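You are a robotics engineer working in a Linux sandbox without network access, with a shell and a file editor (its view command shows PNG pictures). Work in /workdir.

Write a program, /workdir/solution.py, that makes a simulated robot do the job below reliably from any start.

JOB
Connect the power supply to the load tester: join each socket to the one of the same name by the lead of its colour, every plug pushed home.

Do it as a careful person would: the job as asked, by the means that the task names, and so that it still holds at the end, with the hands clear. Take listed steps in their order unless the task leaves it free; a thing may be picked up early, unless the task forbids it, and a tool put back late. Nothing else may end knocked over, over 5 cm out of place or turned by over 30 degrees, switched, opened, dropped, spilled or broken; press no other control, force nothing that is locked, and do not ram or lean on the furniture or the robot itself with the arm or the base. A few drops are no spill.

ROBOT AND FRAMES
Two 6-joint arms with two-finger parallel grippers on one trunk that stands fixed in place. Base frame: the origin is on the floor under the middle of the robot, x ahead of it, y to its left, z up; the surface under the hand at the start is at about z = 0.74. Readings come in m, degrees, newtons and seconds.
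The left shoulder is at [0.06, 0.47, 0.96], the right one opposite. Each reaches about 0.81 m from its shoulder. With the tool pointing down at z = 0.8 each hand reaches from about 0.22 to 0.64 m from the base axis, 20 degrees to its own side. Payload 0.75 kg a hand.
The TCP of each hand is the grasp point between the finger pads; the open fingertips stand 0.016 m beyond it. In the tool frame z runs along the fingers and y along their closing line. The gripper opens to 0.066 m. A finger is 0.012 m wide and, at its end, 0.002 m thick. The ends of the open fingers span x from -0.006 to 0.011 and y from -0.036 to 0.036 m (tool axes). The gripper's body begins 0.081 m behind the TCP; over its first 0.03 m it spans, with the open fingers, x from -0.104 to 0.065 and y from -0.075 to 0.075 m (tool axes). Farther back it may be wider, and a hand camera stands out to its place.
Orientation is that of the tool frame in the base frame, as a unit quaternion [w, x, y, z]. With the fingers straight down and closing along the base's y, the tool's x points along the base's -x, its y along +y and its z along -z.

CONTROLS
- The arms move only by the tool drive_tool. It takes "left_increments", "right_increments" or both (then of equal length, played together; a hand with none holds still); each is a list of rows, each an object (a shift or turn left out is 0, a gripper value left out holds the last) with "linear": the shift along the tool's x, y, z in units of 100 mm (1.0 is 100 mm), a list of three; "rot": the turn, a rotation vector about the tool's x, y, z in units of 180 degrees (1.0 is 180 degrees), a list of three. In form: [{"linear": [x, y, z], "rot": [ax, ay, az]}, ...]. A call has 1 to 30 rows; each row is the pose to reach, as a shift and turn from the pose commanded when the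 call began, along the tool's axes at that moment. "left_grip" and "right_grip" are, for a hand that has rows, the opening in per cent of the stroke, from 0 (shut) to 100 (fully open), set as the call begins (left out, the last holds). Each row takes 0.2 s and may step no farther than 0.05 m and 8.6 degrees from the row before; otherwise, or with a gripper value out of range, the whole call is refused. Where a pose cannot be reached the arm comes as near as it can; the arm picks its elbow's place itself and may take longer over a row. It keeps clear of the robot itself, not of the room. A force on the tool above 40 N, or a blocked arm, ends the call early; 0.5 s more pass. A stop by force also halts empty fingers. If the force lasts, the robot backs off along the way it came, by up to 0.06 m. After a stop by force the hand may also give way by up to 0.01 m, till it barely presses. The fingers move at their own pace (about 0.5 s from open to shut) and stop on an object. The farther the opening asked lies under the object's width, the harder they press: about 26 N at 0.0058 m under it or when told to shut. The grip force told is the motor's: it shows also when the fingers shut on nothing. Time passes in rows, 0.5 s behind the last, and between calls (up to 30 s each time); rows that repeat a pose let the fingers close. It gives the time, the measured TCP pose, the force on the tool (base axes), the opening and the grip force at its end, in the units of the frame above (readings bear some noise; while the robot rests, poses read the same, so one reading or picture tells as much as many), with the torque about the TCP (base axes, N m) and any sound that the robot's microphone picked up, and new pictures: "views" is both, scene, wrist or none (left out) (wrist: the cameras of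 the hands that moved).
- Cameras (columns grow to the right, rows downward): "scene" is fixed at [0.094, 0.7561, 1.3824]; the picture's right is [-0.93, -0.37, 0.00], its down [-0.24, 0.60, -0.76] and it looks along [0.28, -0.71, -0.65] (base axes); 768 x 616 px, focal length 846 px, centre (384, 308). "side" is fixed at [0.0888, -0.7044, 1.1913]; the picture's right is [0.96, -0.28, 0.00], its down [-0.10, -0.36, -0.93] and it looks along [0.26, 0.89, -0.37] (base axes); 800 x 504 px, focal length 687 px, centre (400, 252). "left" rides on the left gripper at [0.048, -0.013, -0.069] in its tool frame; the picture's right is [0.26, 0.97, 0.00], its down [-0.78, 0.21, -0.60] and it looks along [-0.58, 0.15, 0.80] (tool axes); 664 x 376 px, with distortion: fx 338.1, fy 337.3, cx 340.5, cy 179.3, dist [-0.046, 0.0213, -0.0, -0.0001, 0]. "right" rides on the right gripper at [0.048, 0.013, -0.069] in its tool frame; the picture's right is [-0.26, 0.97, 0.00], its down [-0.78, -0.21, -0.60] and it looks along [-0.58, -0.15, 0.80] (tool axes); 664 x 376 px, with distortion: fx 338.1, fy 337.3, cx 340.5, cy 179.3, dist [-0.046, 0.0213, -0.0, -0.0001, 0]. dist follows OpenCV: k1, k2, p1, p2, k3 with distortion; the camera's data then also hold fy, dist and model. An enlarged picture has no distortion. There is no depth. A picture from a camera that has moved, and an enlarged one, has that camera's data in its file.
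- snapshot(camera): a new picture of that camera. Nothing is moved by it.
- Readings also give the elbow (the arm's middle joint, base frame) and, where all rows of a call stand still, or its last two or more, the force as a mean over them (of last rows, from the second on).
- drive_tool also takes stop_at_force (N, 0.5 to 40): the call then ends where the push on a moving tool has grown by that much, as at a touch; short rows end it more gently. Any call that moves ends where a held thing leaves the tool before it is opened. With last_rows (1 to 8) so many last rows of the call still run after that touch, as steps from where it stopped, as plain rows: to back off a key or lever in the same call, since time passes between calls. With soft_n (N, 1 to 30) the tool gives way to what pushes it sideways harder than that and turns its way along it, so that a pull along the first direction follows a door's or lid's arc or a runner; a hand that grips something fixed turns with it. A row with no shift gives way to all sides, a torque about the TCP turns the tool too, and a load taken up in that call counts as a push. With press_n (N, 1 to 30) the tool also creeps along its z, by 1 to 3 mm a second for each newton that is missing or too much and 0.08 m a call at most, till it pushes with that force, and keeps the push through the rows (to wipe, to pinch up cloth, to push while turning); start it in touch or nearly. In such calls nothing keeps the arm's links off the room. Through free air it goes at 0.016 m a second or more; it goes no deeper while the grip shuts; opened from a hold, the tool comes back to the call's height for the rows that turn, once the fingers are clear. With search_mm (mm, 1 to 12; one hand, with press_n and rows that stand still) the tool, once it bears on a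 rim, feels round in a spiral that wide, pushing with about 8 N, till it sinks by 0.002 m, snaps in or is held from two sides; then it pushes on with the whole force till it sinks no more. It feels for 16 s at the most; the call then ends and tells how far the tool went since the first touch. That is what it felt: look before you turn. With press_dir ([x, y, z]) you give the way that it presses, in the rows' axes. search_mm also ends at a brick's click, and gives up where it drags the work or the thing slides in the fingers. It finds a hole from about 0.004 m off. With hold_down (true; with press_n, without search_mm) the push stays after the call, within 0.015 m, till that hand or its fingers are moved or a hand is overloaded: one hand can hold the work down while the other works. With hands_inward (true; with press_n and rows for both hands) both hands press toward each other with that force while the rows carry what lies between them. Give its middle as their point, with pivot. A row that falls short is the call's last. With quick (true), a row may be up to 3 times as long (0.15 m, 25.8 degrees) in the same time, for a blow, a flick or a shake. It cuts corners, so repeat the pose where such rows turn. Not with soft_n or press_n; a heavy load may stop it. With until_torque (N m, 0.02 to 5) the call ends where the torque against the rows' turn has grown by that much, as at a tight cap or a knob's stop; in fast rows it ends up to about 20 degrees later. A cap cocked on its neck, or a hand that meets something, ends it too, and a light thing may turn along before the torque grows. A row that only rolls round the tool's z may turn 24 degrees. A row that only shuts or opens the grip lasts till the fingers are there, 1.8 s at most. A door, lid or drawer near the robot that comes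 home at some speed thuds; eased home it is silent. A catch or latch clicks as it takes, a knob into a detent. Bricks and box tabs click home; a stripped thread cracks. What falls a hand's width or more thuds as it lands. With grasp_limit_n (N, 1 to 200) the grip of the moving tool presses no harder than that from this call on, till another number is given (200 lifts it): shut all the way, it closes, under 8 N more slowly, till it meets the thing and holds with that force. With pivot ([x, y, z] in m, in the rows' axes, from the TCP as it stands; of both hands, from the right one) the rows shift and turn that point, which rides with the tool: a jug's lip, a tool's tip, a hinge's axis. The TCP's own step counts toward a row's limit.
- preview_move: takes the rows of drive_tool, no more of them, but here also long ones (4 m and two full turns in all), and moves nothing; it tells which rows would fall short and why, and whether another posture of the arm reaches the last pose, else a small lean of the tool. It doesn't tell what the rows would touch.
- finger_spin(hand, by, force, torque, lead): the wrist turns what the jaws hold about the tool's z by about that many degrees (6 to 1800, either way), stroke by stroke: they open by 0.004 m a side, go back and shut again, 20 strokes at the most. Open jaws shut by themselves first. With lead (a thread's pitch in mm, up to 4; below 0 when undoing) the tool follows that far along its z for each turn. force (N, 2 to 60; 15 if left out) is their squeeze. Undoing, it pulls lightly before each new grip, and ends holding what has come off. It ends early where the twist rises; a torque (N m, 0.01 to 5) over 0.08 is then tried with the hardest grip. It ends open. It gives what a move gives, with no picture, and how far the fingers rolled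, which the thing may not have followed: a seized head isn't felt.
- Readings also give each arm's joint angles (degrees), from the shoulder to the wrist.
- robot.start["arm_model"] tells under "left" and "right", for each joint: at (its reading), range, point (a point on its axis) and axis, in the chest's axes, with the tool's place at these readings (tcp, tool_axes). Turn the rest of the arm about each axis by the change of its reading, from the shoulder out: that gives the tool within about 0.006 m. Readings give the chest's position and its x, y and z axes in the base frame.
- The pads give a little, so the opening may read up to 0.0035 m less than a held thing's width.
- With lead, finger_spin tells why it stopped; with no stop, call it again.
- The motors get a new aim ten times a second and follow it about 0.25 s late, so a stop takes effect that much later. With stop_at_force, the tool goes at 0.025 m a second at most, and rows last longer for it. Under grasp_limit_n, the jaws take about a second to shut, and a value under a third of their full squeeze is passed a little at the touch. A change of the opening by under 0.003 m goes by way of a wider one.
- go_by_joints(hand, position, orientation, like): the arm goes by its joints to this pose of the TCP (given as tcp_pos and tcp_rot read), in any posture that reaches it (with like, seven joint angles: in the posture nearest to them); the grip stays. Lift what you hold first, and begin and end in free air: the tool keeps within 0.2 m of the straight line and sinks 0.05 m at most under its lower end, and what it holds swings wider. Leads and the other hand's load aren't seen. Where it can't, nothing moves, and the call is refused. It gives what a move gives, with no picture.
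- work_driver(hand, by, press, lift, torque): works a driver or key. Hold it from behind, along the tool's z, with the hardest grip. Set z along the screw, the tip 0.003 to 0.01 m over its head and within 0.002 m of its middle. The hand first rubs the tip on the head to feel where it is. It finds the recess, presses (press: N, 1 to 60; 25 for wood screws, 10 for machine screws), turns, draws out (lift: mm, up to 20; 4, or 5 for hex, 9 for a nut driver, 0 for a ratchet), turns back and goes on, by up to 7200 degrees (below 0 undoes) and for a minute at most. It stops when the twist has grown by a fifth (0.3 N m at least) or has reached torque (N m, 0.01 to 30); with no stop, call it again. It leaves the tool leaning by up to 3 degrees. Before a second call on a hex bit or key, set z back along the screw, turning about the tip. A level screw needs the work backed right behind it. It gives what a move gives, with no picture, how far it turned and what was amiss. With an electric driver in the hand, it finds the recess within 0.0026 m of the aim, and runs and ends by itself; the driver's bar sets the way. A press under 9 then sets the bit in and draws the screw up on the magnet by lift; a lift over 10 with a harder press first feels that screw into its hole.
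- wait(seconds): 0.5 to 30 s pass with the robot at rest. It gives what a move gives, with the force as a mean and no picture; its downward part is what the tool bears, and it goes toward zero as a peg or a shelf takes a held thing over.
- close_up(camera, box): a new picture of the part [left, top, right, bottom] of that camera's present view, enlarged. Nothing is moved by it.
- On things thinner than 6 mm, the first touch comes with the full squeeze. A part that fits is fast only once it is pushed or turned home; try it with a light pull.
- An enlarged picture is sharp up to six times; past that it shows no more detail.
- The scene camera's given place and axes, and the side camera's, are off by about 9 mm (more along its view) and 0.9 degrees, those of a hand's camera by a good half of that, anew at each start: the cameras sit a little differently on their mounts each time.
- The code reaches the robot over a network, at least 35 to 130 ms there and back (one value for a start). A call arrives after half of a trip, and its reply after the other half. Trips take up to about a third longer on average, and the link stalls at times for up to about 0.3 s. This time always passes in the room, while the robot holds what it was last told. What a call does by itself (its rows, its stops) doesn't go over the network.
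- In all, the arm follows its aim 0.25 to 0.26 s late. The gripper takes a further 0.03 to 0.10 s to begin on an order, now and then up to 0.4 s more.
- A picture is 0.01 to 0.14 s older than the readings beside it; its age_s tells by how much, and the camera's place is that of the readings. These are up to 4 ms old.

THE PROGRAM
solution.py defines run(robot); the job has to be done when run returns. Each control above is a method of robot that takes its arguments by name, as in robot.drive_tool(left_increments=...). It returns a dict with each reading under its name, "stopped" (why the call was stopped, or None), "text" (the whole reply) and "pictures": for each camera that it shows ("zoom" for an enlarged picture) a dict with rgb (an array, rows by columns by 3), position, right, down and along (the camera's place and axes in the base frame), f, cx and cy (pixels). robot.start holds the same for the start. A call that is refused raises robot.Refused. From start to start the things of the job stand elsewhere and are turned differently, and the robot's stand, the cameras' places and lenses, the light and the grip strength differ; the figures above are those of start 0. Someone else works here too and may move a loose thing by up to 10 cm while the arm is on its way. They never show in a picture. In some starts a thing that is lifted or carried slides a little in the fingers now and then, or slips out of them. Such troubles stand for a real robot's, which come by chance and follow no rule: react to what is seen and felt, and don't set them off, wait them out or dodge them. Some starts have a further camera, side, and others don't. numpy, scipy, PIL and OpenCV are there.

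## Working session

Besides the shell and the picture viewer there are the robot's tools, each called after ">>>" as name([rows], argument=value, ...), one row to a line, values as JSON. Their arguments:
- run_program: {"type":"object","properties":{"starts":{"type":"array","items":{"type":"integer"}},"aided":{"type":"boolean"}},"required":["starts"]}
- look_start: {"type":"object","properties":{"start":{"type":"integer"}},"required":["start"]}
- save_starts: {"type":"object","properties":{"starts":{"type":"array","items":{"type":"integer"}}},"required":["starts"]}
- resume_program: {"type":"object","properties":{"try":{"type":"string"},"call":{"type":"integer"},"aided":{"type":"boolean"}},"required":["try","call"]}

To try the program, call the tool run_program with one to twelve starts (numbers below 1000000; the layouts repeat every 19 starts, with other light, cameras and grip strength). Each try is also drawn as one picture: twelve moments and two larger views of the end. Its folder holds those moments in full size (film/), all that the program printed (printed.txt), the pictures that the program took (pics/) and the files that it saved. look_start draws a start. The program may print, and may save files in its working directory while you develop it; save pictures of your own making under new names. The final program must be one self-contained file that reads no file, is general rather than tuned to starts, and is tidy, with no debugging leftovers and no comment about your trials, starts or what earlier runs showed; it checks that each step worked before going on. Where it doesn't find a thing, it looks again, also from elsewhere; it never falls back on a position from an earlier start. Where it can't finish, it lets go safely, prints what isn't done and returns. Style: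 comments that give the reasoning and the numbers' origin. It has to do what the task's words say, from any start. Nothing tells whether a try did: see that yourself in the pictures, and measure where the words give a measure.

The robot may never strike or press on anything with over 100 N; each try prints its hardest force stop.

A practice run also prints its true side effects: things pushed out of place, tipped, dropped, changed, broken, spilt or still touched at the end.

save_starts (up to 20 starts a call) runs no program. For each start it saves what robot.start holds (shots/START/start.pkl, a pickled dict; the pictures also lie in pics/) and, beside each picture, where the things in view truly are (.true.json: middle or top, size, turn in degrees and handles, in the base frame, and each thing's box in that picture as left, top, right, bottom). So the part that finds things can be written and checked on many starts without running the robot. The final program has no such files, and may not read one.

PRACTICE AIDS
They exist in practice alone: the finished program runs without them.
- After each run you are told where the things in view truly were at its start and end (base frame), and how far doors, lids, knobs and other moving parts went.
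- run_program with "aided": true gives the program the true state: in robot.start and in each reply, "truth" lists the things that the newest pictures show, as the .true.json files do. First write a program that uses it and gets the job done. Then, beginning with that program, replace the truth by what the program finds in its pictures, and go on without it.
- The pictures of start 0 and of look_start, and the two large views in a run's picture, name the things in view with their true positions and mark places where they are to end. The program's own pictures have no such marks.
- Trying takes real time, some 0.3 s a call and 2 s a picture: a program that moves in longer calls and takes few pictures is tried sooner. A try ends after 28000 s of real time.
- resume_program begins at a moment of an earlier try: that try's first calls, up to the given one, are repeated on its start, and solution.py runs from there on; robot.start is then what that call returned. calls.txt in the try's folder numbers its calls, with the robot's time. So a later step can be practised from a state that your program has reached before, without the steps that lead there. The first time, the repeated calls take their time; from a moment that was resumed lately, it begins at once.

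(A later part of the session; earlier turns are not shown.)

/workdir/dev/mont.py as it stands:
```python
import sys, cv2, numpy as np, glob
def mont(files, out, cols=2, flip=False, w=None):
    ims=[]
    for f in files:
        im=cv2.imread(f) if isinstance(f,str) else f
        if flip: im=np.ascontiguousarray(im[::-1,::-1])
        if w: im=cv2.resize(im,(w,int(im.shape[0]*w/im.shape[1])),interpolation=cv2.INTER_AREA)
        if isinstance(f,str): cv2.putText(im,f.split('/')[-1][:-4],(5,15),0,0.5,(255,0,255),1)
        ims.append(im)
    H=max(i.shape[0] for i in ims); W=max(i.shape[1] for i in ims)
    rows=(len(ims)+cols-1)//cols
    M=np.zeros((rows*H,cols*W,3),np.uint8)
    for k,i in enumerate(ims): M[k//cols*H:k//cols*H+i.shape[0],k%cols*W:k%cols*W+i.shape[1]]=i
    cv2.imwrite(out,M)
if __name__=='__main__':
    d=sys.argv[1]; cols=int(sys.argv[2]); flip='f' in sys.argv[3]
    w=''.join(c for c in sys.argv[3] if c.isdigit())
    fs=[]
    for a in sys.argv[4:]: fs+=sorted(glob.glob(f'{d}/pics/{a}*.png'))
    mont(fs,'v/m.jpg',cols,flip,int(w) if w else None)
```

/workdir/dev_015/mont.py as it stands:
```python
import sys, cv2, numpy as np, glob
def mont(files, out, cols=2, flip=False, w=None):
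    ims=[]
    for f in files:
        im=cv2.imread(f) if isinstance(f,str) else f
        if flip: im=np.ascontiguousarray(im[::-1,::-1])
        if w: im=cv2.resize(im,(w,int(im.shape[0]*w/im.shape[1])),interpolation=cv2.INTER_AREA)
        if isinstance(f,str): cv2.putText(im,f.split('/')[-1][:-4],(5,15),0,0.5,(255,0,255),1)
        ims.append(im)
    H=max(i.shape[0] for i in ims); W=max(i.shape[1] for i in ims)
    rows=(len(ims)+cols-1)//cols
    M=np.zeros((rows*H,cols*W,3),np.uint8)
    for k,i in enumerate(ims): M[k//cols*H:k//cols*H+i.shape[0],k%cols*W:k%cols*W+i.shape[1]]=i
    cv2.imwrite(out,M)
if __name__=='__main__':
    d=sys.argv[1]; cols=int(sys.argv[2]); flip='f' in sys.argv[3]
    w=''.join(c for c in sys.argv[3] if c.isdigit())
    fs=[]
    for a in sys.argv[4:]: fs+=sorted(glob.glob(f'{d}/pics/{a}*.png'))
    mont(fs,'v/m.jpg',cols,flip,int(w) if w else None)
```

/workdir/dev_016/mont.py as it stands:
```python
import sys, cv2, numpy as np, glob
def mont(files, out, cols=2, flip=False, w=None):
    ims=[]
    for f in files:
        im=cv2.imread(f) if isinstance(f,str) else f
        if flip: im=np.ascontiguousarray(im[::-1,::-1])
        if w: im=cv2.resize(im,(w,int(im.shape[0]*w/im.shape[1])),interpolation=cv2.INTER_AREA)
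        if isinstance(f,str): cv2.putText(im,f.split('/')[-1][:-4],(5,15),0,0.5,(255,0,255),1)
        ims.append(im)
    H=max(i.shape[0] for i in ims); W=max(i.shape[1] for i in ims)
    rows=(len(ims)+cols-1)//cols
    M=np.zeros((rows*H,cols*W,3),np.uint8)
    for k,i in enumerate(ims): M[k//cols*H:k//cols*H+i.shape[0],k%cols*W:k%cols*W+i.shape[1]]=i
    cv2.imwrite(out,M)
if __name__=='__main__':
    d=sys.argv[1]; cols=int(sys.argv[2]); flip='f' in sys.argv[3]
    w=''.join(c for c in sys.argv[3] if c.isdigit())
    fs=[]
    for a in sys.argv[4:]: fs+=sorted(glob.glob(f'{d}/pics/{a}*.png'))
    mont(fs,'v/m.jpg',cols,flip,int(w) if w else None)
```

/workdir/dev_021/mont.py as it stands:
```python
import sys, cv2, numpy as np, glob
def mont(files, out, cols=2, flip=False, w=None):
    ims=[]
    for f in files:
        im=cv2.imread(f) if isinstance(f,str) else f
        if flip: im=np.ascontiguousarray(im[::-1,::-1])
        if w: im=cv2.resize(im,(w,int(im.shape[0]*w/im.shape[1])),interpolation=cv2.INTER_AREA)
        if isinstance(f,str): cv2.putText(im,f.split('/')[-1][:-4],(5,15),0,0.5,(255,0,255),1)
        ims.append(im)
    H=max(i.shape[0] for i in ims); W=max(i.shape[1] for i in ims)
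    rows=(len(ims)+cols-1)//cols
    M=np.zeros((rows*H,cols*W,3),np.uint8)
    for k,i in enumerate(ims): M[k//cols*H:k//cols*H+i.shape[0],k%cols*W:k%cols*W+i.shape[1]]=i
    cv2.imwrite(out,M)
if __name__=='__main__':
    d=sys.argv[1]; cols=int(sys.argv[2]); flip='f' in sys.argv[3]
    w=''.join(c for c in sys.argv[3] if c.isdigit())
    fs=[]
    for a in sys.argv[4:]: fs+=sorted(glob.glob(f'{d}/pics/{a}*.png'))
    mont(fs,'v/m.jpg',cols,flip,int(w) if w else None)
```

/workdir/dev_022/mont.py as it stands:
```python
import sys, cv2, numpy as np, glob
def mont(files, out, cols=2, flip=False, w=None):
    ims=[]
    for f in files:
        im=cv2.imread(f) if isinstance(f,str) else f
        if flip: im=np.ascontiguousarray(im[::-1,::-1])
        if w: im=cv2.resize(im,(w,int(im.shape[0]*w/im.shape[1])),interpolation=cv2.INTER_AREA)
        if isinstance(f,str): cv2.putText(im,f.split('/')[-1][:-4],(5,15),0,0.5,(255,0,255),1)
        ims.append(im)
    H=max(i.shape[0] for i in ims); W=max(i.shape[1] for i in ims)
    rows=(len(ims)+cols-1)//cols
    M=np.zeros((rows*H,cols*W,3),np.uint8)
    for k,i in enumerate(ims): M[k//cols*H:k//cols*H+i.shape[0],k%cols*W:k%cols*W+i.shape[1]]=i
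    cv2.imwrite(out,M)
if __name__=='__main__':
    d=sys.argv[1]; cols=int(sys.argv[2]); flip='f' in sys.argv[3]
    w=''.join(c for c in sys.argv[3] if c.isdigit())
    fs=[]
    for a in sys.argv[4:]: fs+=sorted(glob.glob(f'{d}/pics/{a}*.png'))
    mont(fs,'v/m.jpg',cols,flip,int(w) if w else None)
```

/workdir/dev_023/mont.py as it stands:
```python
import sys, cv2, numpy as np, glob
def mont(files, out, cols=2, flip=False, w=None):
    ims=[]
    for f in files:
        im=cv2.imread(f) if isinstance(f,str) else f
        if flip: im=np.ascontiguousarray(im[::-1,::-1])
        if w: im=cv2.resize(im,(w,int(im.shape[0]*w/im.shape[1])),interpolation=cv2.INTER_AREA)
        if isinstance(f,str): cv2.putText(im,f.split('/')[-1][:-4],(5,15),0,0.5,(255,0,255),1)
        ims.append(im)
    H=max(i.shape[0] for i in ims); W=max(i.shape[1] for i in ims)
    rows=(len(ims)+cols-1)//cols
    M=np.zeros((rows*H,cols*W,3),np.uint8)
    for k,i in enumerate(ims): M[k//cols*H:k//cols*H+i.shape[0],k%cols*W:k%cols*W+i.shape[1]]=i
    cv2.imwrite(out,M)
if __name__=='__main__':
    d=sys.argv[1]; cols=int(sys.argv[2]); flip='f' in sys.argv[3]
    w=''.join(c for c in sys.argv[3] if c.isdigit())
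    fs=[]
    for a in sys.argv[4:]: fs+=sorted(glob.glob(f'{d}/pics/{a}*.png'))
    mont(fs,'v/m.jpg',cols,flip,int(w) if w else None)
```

```bash
cd /workdir; cp dev_025/final_run034.py solution.py; grep -n "^class \|^def \|^[A-Z_, ]* = " dev/p1.py dev/p2.py dev/p3.py | cut -c1-170; awk '/^class Plug/,/^class Panel|^class Fingers/' dev/p2.py | head -80; awk '/^def find_plugs/,0' dev/p3.py
```

```text
dev/p1.py:32:MM = 0.001
dev/p1.py:33:DEG = np.pi / 180
dev/p1.py:34:HANDS = ('left', 'right')
dev/p1.py:35:UP = np.array([0.0, 0.0, 1.0])
dev/p1.py:42:def pose(position=(0, 0, 0), rotation=np.eye(3)):
dev/p1.py:43:    T = np.eye(4)
dev/p1.py:48:def turn(vector):
dev/p1.py:52:def turned(yaw=0.0, pitch=0.0, roll=0.0):
dev/p1.py:56:def inverse(T):
dev/p1.py:60:def stepped(T, step):
dev/p1.py:64:def step_to(A, B):
dev/p1.py:65:    D = inverse(A) @ B
dev/p1.py:69:def between(A, B, share):
dev/p1.py:73:def shifted(T, shift):
dev/p1.py:77:def place(T, points):
dev/p1.py:81:def heading(T):
dev/p1.py:85:def wrap(angle):
dev/p1.py:89:def norm(v):
dev/p1.py:93:def unit(v):
dev/p1.py:97:def carried(T):
dev/p1.py:99:    R = T[:3, :3].T
dev/p1.py:103:def tool_axes(lean):
dev/p1.py:108:class Chain:
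dev/p1.py:130:            R = turn(axis * angle)
dev/p1.py:131:            T = T @ pose(point - R @ point, R)
dev/p1.py:160:        M = turned(swing, fore).T @ T[:3, :3] @ self.tool[:3, :3].T
dev/p2.py:6:COLOURS = ('orange', 'blue', 'red', 'yellow', 'green')
dev/p2.py:7:DARK = len(COLOURS)  # the fingers' "colour"
dev/p2.py:10:HUES = {'red': (1, 11), 'orange': (23, 9), 'yellow': (49, 14), 'green': (131, 23), 'blue': (222, 17)}
dev/p2.py:12:BOXES = {'supply': (140, 150, 86), 'tester': (110, 260, 58)}  # depth, width, height
dev/p2.py:13:SOCKETS = {  # y and z in that frame
dev/p2.py:19:WIDTH = {'orange': 42.4, 'blue': 17.2, 'red': 25.6, 'yellow': 21.4, 'green': 13.0}
dev/p2.py:20:NOSE_HEIGHT = {c: 6.0 if c == 'red' else 9.6 for c in COLOURS}
dev/p2.py:21:FRAME_HEIGHT = {c: 16.7 if c == 'red' else 20.4 for c in COLOURS}
dev/p2.py:22:FRAME_RIM = 6.6
dev/p2.py:24:TABLE = 0.74                 # as the task gives it
dev/p2.py:25:CABLE, RADIUS = 0.4, 3 * MM  # the cable's length between the boots, and its radius
dev/p2.py:26:TAIL = 21 * MM               # from a plug's middle to the end of its boot
dev/p2.py:27:NOSE = 22.6 * MM             # from a plug's middle to the end of its nose
dev/p2.py:28:HOME = 12.9 * MM             # from a plug's middle to the panel, when it is home
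dev/p2.py:29:LYING = TABLE + 6.5 * MM     # the height of a lying plug's middle
dev/p2.py:32:def socket_at(box, colour):
dev/p2.py:36:class Solid:
dev/p2.py:77:class Edges:
dev/p2.py:90:def tinted(rows, colour, first=0):
dev/p2.py:94:class Panel:
dev/p2.py:114:class Plug:
dev/p2.py:144:class Fingers:
dev/p2.py:166:def hand_points(opening):
dev/p2.py:179:def colour_scores(rgb):
dev/p2.py:193:def colour_cast(rgb):
dev/p2.py:202:def sample(image, uv):
dev/p2.py:207:class View:
dev/p2.py:250:def find_edges(view, uv, normal, colour, reach, depth):
dev/p2.py:277:class Fit:
dev/p2.py:287:def fit_edges(view, thing, T, prior, spread, reaches=(4, 2, 1, 0.5)):
dev/p2.py:315:            J = np.stack([(misses(stepped(T, d)) - miss) / 1e-5 for d in np.eye(6) * 1e-5], 1)
dev/p2.py:321:            T = stepped(T, step)
dev/p2.py:328:def spread_of(shift, angle):
dev/p2.py:333:def frame_blobs(view):
dev/p2.py:350:def find_panel(view, camera, box, table):
dev/p2.py:362:        T = pose(shift, R)
dev/p2.py:367:            X = place(T, socket_at(box, colour))
dev/p2.py:377:            X = place(stepped(T, step), [socket_at(box, blobs[k][0]) for k in key])
dev/p3.py:3:def plug_patches(view, camera, colour, level):
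dev/p3.py:20:class Patch:
dev/p3.py:53:def find_plugs(view, camera, colour, table, wanted, expected=None):
class Plug:
    """A plug's shape, about its middle, with x along its nose: a cream nose, a coloured
    body with rounded edges, and a black boot that tapers to the cable."""
    depth = 1.5

    def __init__(self, colour):
        def section(x, half_width, half_height):
            return x, (-half_width, half_width), (-half_height, half_height)

        self.colour, half, nose = COLOURS.index(colour), WIDTH[colour] / 2, NOSE_HEIGHT[colour] / 2
        # In mm: the body is 25.8 long and 12.9 high, the nose 2.1 narrower on each side; the
        # boot sets out 1.6 narrower and ends a little thicker than the cable, of which the stub is the first 10.
        self.body = Solid(0, section(-12.9, half - 0.05, 6.45), section(12.9, half - 0.05, 6.45))
        self.nose = Solid(0, section(12.9, half - 2.1, nose), section(NOSE / MM, half - 2.1, nose))
        self.boot = Solid(0, section(-TAIL / MM, 3.6, 3.6), section(-12.9, half - 1.6, 5.0))
        self.stub = Solid(0, section(-TAIL / MM - 10, 2.5, 2.5), section(-TAIL / MM, 2.5, 2.5))
        self.parts = (self.body, self.stub, self.boot, self.nose)

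    def edges(self, eye):
        """Where the body's colour ends: its own silhouette, and the other parts' before it."""
        rows = self.body.outline(eye, pitch=1.0, trim=1.5, bevel=1.2)
        free = [part.entry(eye, rows[:, :3], 0.5) > 1 for part in (self.nose, self.boot)]
        found = [tinted(rows[free[0] & free[1]], self.colour)]
        for k, part in enumerate((self.nose, self.boot)):
            rows = part.outline(eye, pitch=1.0, trim=1.0) * np.r_[np.ones(6), -np.ones(3), 1]
            behind = self.body.entry(eye, rows[:, :3] - 0.8 * MM * rows[:, 6:9])
            found.append(tinted(rows[(behind > 0.98) & (behind < np.inf)], self.colour, 24 * (k + 1)))
        return Edges(np.concatenate(found))


class Fingers:
def find_plugs(view, camera, colour, table, wanted, expected=None):
    """The plugs of that colour that lie on the table at places which `wanted` accepts.
    Gives their Fits, each with a `likeness`. Seen at a flat angle, a patch tells little of
    a plug's heading, so the pose where one is `expected` is tried as well."""
    plug, fits, back = Plug(colour), [], inverse(camera)
    choices = [[pose(point - MM * UP, turned(yaw)) for yaw in np.arange(0, 360, 15) * DEG]
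               for point in plug_patches(view, camera, colour, table + 7.5 * MM) if wanted(point)]
    for guesses in choices + ([] if expected is None else [[expected]]):
        guesses = back @ guesses
        if not view.shows(guesses[0, :3, 3]):
            continue
        patch = Patch(view, guesses[0, :3, 3], plug.colour)
        guess = max(guesses, key=lambda T: patch.likeness(plug, T))
        # Flat on the table, or propped up by a cable: the latter has to show in the picture.
        flat, propped = (np.diag([8 * MM, 8 * MM, lift * MM, tilt * DEG, tilt * DEG, 25 * DEG]) ** 2
                         for lift, tilt in ((1.0, 1.5), (4.0, 12.0)))
        fit = fit_edges(view, plug, guess, guess, flat, (5, 3, 1.5, 0.7))
        other = fit_edges(view, plug, fit.T, guess, propped, (3, 2, 1.2, 0.7))
        if other.share > fit.share + 0.15:
            fit = other
        fit.likeness = patch.likeness(plug, fit.T)
        fits.append(fit)
    return fits
```

```bash
cd /workdir; cat dev/p5.py
```

```text
# ---------------------------------------------------------------- the leads

ARC = np.linspace(0, CABLE, 81)  # a cable is kept as points 5 mm apart


def spaced(line):
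    """A line's points, spread evenly, as many as a cable has."""
    arc = np.r_[0, np.cumsum(norm(np.diff(line, axis=0)))]
    return np.stack([np.interp(ARC / CABLE * arc[-1], arc, values) for values in line.T], 1)


def bent(plugs):
    """The springy cable between two plugs, as the cubic curve that has its length. From a
    socket it stands out into the air and droops by about 12 mm."""
    t = np.linspace(0, 1, 41)[:, None]
    blend = np.hstack([(1 - t) ** 3, 3 * t * (1 - t) ** 2, 3 * t ** 2 * (1 - t), t ** 3])
    roots = np.repeat(plugs, 2, 0)
    curves = [blend @ [place(T, (-TAIL - far, 0, 0)) for T, far in zip(roots, (0, handle, handle, 0))]
              for handle in np.arange(0.1, 0.3, 0.01)]
    cable = spaced(min(curves, key=lambda curve: abs(norm(np.diff(curve, axis=0)).sum() - CABLE)))
    cable[:, 2] = np.maximum(cable[:, 2] - 12 * MM * np.sin(np.pi * ARC / CABLE), TABLE + RADIUS)
    return cable


def straight(x, y, z=LYING, slack=0.0):
    """The plugs' poses of a lead that lies along the bench with its middle at this place."""
    half = (CABLE - slack) / 2 + TAIL
    return [pose((x, y + side * half, z), turned(side * np.pi / 2)) for side in (1, -1)]


def lifted(plugs, height, slack):
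    """The plugs raised, and drawn back towards each other so that the cable doesn't pull."""
    return [shifted(T, height * UP) @ pose((-slack / 2, 0, 0)) for T in plugs]


class Lead:
    """A lead as it lies or would lie. End 0 goes to the supply and end 1 to the tester; `ends`
    are those still to be plugged in. `found` tells which plugs were seen, rather than guessed
    from the cable, and `blur` how far off a shape may be that was only foreseen."""

    def __init__(self, colour, plugs, cable=None, ends=(0, 1), found=(True, True), blur=0.0):
        self.colour, self.plugs, self.ends, self.found, self.blur = colour, plugs, ends, found, blur
        self.cable = bent(plugs) if cable is None else cable
        half = WIDTH[colour] / 2 - 3
        top = np.array([(x, y, 3.5) for x in np.linspace(-15, 19.5, 7)
                        for y in np.linspace(-half, half, 2 + int(half / 3))]) * MM
        # Balls as thick as the cable, which together make up the lead's upper side.
        self.tops = [place(T, top) for T in plugs]
        self.beads = np.concatenate([self.cable] + self.tops)
        self.tree = cKDTree(self.beads[:, :2])

    @functools.lru_cache(None)
    def crossings(self, other):
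        """The numbers of the beads that lie over or under another lead; the cable's come first.
        Side by side they are 6 mm apart, but what seems to touch a plug may as well hide its edge."""
        far, theirs = other.tree.query(self.beads[:, :2], distance_upper_bound=0.03)
        on_plug = np.maximum(np.arange(len(far)), theirs) >= len(ARC)
        return np.flatnonzero(far < 4 * MM + np.maximum(self.blur + other.blur, 4 * MM * on_plug))

    def strayed(self, other):
        """Whether this lead lay elsewhere, by two cable widths, than another sight of it shows."""
        return other.tree.query(self.cable[:, :2])[0].max() > 0.012

    def swung(self, end, other, dives, gap):
        """This lead with one end swung across another lead, to lie `gap` beyond it. It turns
        about the point `dives` from that end, and lies straight from there on."""
        cable, length = self.cable[::1 - 2 * end], ARC[dives] + TAIL
        pivot = pose(cable[dives] * (1, 1, 0), turned(np.arctan2(*(self.plugs[end][:3, 3] - cable[dives])[1::-1])))
        # What counts of the other lead lies between their crossing and the end of this one's nose.
        x, y, _ = place(inverse(pivot), other.beads).T
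        beside = (x > 0.04) & (x < length + NOSE)
        if not beside.any():
            return None
        bearings = np.arctan2(y, x)[beside]
        side = np.sign(bearings[x[beside].argmax()])
        ray = pivot @ pose(rotation=turned(side * ((side * bearings).max() + gap / length)))
        plugs = [ray @ pose((length, 0, LYING)) if k == end else self.plugs[k] for k in (0, 1)]
        line = np.r_[[place(ray, (ARC[dives], 0, TABLE + RADIUS))], cable[dives:]]
        return Lead(self.colour, plugs, spaced(line)[::1 - 2 * end], blur=3 * MM)

    def inside(self, point):
        """How deep a point lies in this lead's loop, once plugged in; below 0 outside."""
        loop = np.r_[[place(self.plugs[0], (NOSE, 0, 0))], self.cable[::4], [place(self.plugs[1], (NOSE, 0, 0))]]
        return cv2.pointPolygonTest(np.float32(loop[:, :2] / MM), tuple(point[:2] / MM), True) * MM


class Chart:
    """The table from above, each cell taken from the view that shows it largest."""
    CELL = 2 * MM

    def __init__(self, views, corner, size):
        self.corner = np.array(corner)
        cells = self.corner + np.moveaxis(np.indices(np.int32(np.array(size) / self.CELL)), 0, -1) * self.CELL
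        points = np.insert(cells, 2, TABLE + 1.5 * RADIUS, -1)
        best, self.rgb = np.zeros(cells.shape[:2]), np.zeros(points.shape, np.float32)
        for view in views:
            X = place(inverse(view.arm.camera(view)), points)
            worth = view.shows(X) / norm(X) ** 2
            self.rgb[worth > best] = sample(view.rgb, view.project(X))[worth > best]
            best = np.maximum(best, worth)
        self.scores = colour_scores(self.rgb)
        # A cell that no view shows speaks a little for any cable.
        self.scores[best == 0] = 0.3

    def at(self, layer, points):
        return ndimage.map_coordinates(layer, np.moveaxis((points - self.corner) / self.CELL, -1, 0), order=1)

    def follow(self, colour, plug, other=None):
        """Trace the cable from a plug, keeping the 200 best tracks at each centimetre. Its
        stiffness bridges what is hidden. `other` is the plug where it has to end, if known."""
        layer = cv2.GaussianBlur(self.scores[..., COLOURS.index(colour)], (0, 0), 1.0)
        turns = np.array([0, 2, -2, 5, -5, 9, -9, 15, -15]) * DEG  # the cable bends no tighter than a 4 cm radius
        # What stands above the table shows aside on the chart, by up to a third of its height.
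        aside = 2 * MM + max(plug[2, 3] - LYING, 0) / 3
        tracks = place(plug, [(-TAIL, y, 0) for y in np.linspace(-aside, aside, 9)])[:, None, :2]
        ways, worth = np.full(len(tracks), heading(plug) + np.pi), np.zeros(len(tracks))
        for left in np.arange(CABLE - 0.01, -1e-6, -0.01):
            ways = (ways[:, None] + turns).ravel()
            tracks = np.repeat(tracks, len(turns), 0)
            ahead = tracks[:, -1] + 0.01 * np.c_[np.cos(ways), np.sin(ways)]
            worth = (worth[:, None] - (turns / (15 * DEG)) ** 2).ravel() + self.at(layer, ahead)
            rank = worth.copy()
            if other is not None:
                # A track from which the other plug can't be reached any more drops out.
                rank -= np.maximum(norm(ahead - place(other, (-TAIL, 0, 0))[:2]) - left - 0.008, 0) / 0.005
            order = np.argsort(-rank)
            states = np.c_[ahead / (1.5 * MM), ways / (2 * DEG)].round()[order]
            keep = order[np.sort(np.unique(states, axis=0, return_index=True)[1])[:200]]
            tracks, ways, worth = np.concatenate([tracks, ahead[:, None]], 1)[keep], ways[keep], worth[keep]
        track = tracks[0]
        if other is not None:
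            short = place(other, (-TAIL, 0, 0))[:2] - track[-1]
            track = track + np.linspace(0, 1, len(track))[:, None] ** 4 * short
        return np.insert(spaced(track), 2, TABLE + RADIUS, 1)

    def faced(self, colour, plug):
        """A plug, turned round if its cable shows before its nose rather than behind its boot.
        With another lead across it, its two ends can look alike."""
        layer, other = self.scores[..., COLOURS.index(colour)], plug @ pose(rotation=turned(np.pi))
        stub = np.array([[(-x, y, 0) for y in range(-6, 7, 2)] for x in range(5, 40, 5)]) * MM - (TAIL, 0, 0)
        behind, before = (self.at(layer, place(T, stub)[..., :2]).max(1).mean() for T in (plug, other))
        return other if before > behind + 0.4 else plug

    def lead(self, colour, plugs, ends):
        """The Lead to one or two plugs, of which one that is home comes last. Of two loose
        ends the left one is for the supply, which stands on the left."""
        plugs = [self.faced(colour, plug) for plug in plugs]
        cable = self.follow(colour, *plugs)
        found = [True, len(plugs) == 2]
        if not found[1]:
            way = unit(cable[-1] - cable[-5])
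            plugs = [*plugs, pose((*(cable[-1] + TAIL * way)[:2], LYING), turned(np.arctan2(way[1], way[0])))]
        loose = 0 if found[1] else 1
        swapped = plugs[0][1, 3] < plugs[1][1, 3] if len(ends) == 2 else ends[0] != loose
        way = -1 if swapped else 1
        return Lead(colour, plugs[::way], cable[::way], ends, found[::way])

    def showing(self, lead):
        """For each point of a cable, the share of its width that shows."""
        across = np.cross(unit(np.gradient(lead.cable, axis=0)), UP)[:, None, :2] * np.arange(-8, 9)[:, None] * MM
        width = self.at(self.scores[..., COLOURS.index(lead.colour)], lead.cable[:, None, :2] + across).sum(1)
        return width / max(np.median(width), 1)

    def hidden(self, lead, other):
        """How much of a cable's width is missing where it crosses another lead, 0 to 1.
        The other's colour on one of its plugs counts for more than that."""
        theirs = self.scores[..., COLOURS.index(other.colour)]
        if any((self.at(theirs, lead.tops[end][:, :2]) > 0.6).sum() >= 3 for end in lead.ends if lead.found[end]):
            return 2.0
        near = other.tree.query(lead.cable[:, :2])[0] < 9 * MM
        return 1 - self.showing(lead)[near].min() if near.any() else 0.3

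    def covered(self, lead, other):
        """The points of a cable where the other lead's colour shows in place of its own."""
        theirs = self.at(self.scores[..., COLOURS.index(other.colour)], lead.cable[:, :2])
        near = other.tree.query(lead.cable[:, :2])[0] < 2 * RADIUS
        return lead.cable[near & (theirs > 0.6) & (self.showing(lead) < 0.35)]

    def twists(self, leads):
        """Two leads that each pass under the other are twisted together. Gives each end that lies on
        top as (lead, end, other lead, the number of cable points from that end to where it goes under)."""
        found = []
        for lead, other in itertools.permutations([lead for lead in leads if len(lead.ends) == 2], 2):
            under, over = self.covered(lead, other), self.covered(other, lead)
            for end in (0, 1) if len(under) and len(over) else ():
                dives, tops = (cKDTree(lead.cable[::1 - 2 * end]).query(points)[1].min() for points in (under, over))
                # Cables this stiff need 3 cm or more to change places.
                if tops + 6 <= dives:
                    found.append((lead, end, other, dives))
        return found

    def piled(self, leads, order):
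        """The leads, from the bottom up, as they agree best with their crossings. Where those
        tell little, it goes by the `order` of the colours that was known before."""
        def known(a, b):
            both = {a.colour, b.colour} <= set(order)
            return np.sign(order.index(b.colour) - order.index(a.colour)) if both else 0

        under = {(a, b): self.hidden(a, b) - self.hidden(b, a) + 0.4 * known(a, b)
                 for a, b in itertools.permutations(leads, 2) if len(a.crossings(b))}
        return max(itertools.permutations(leads),
                   key=lambda pile: sum(under.get(pair, 0) for pair in itertools.combinations(pile, 2)))
```

```bash
cd /workdir; python3 dev/mont.py runs/034_start4020 4 f440 025_ 046_ 052_ 068_ 087_ 110_ ; cp v/m.jpg v/a.jpg; ls runs/034_start4025/pics/*.png | xargs -n1 basename | sed 's/.png//; s/_left/l/; s/_right/r/' | tr '\n' ' '
```

```text
000l 000r 000_scene 000_side 003l 003r 004l 004r 006l 006r 007l 007r 009l 009r 010l 010r 013l 013r 016l 016r 018l 018r 022l 025r 026l 026r 027l 027r 029l 029r 030l 030r 032l 032r 049l 049r 051l 051r 052l 052r 053l 053r 055l 055r 071l 071r 073l 073r 074l 074r 075l 075r 077l 077r 086l 087l 100r 101r 113l 113r 115l 115r 116l 116r 117l 117r 119l 119r 129l 130l 147l 147r 149l 149r 150l 150r 152l 153l 162l 163l 175l 175r 177l 177r 178l 178r 179l 179r 180l 180r 183l 183r 184l 184r 202l 202r 203l 203r 205l 205r 206l 206r 207l 207r 210l 210r 211l 211r 221l 222l 233r 234r 246l 246r 247l 247r 248l 248r 249l 249r 251l 251r 261l 262l 278l 278r 279l 279r 280l 280r 283l 284l 295l 296l 308l 308r 309l 309r 310l 310r 311l 311r 312l 312r 313l 313r 315l 315r 325l 326l 339l 339r 340l 340r 342l 344l 345l 345r 346l 346r 347l 347r 350l 351l 351r 352l 352r 354l 357l 358l 358r 359l 359r 360l 360r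 362l 364l 365l 365r 367l 367r 382l 382r 383l 383r 384l 384r 387l 389l 390l 398l 398r 399l 399r 400l 400r 403l 405l 406l 408l 408r 409l 409r 410l 410r 412l 414l 415l 418l 418r 419l 419r 420l 420r 422l 424l 425l 427l 427r 428l 428r 429l 429r 432l 434l 435l 442l 442r 443l 443r 444l 444r 446l 449l 450l 464l 464r 465l 465r 467l 468l 468r 469l 469r 470l 470r 473l 474l 483l 484l 496l 496r 497l 497r 498l 498r 499l 499r 500l 500r 503l 503r 504l 504r 516l 517l 533l 533r 534l 534r 536l 536r 537l 537r 538l 538r 540l 541l 549l 550l 561l 561r 562l 562r 565l 
```

View /workdir/v/a.jpg

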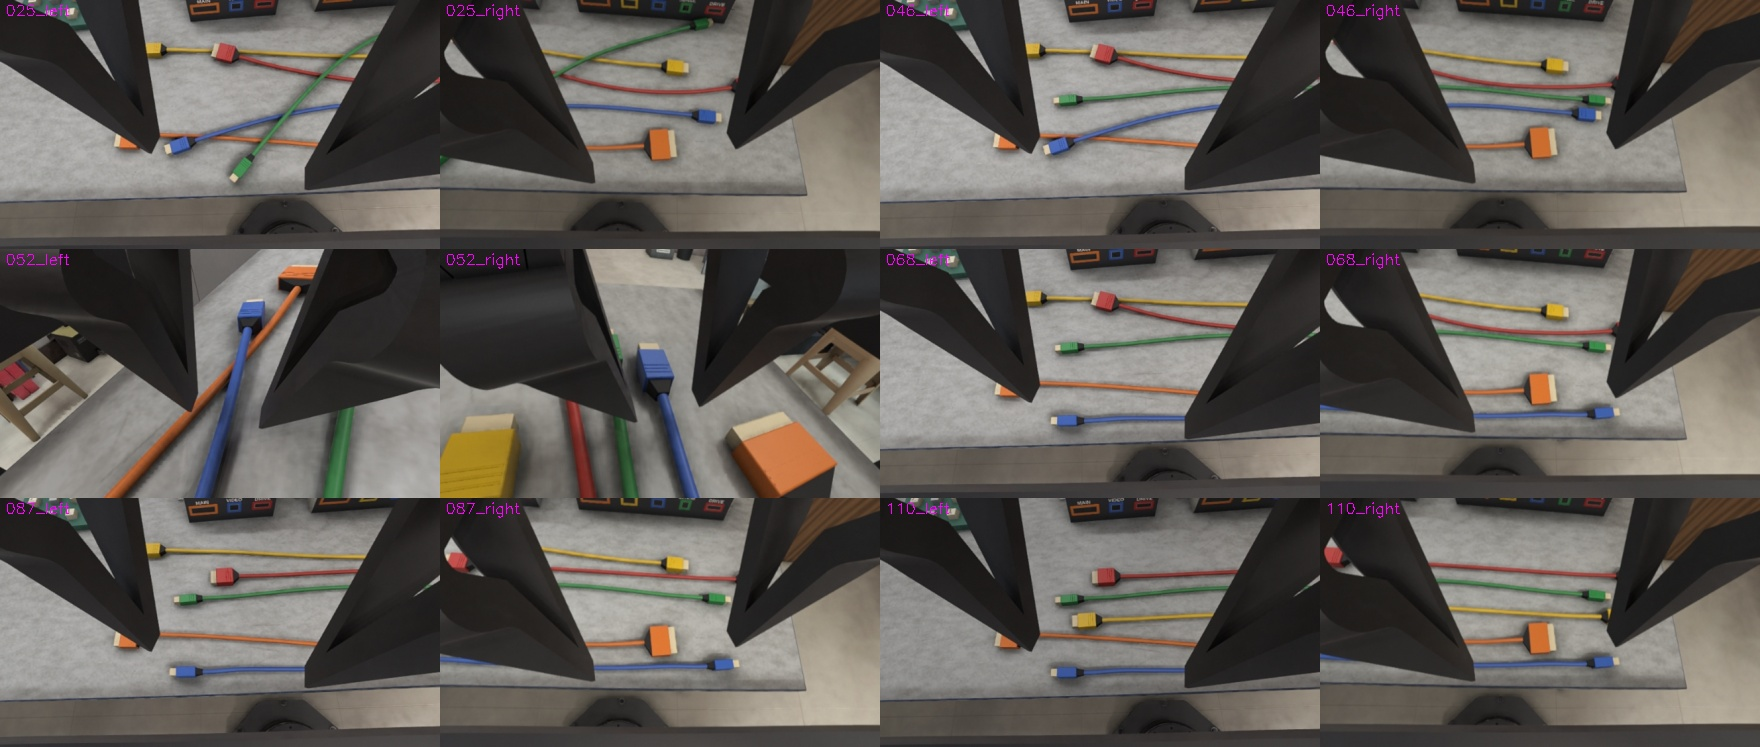

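```bash
cd /workdir; python3 dev/mont.py runs/034_start4025 4 f440 326_l 339_l 345_l 347_l 352_l 358_l 360_l 365_l 367_l 367_r 382_l 384_l 390_l 398_l 406_l 408_l 415_l 425_l 435_l 442_l 450_l 464_l 474_l 496_l; cp v/m.jpg v/a.jpg
```

```text
(no output)
```

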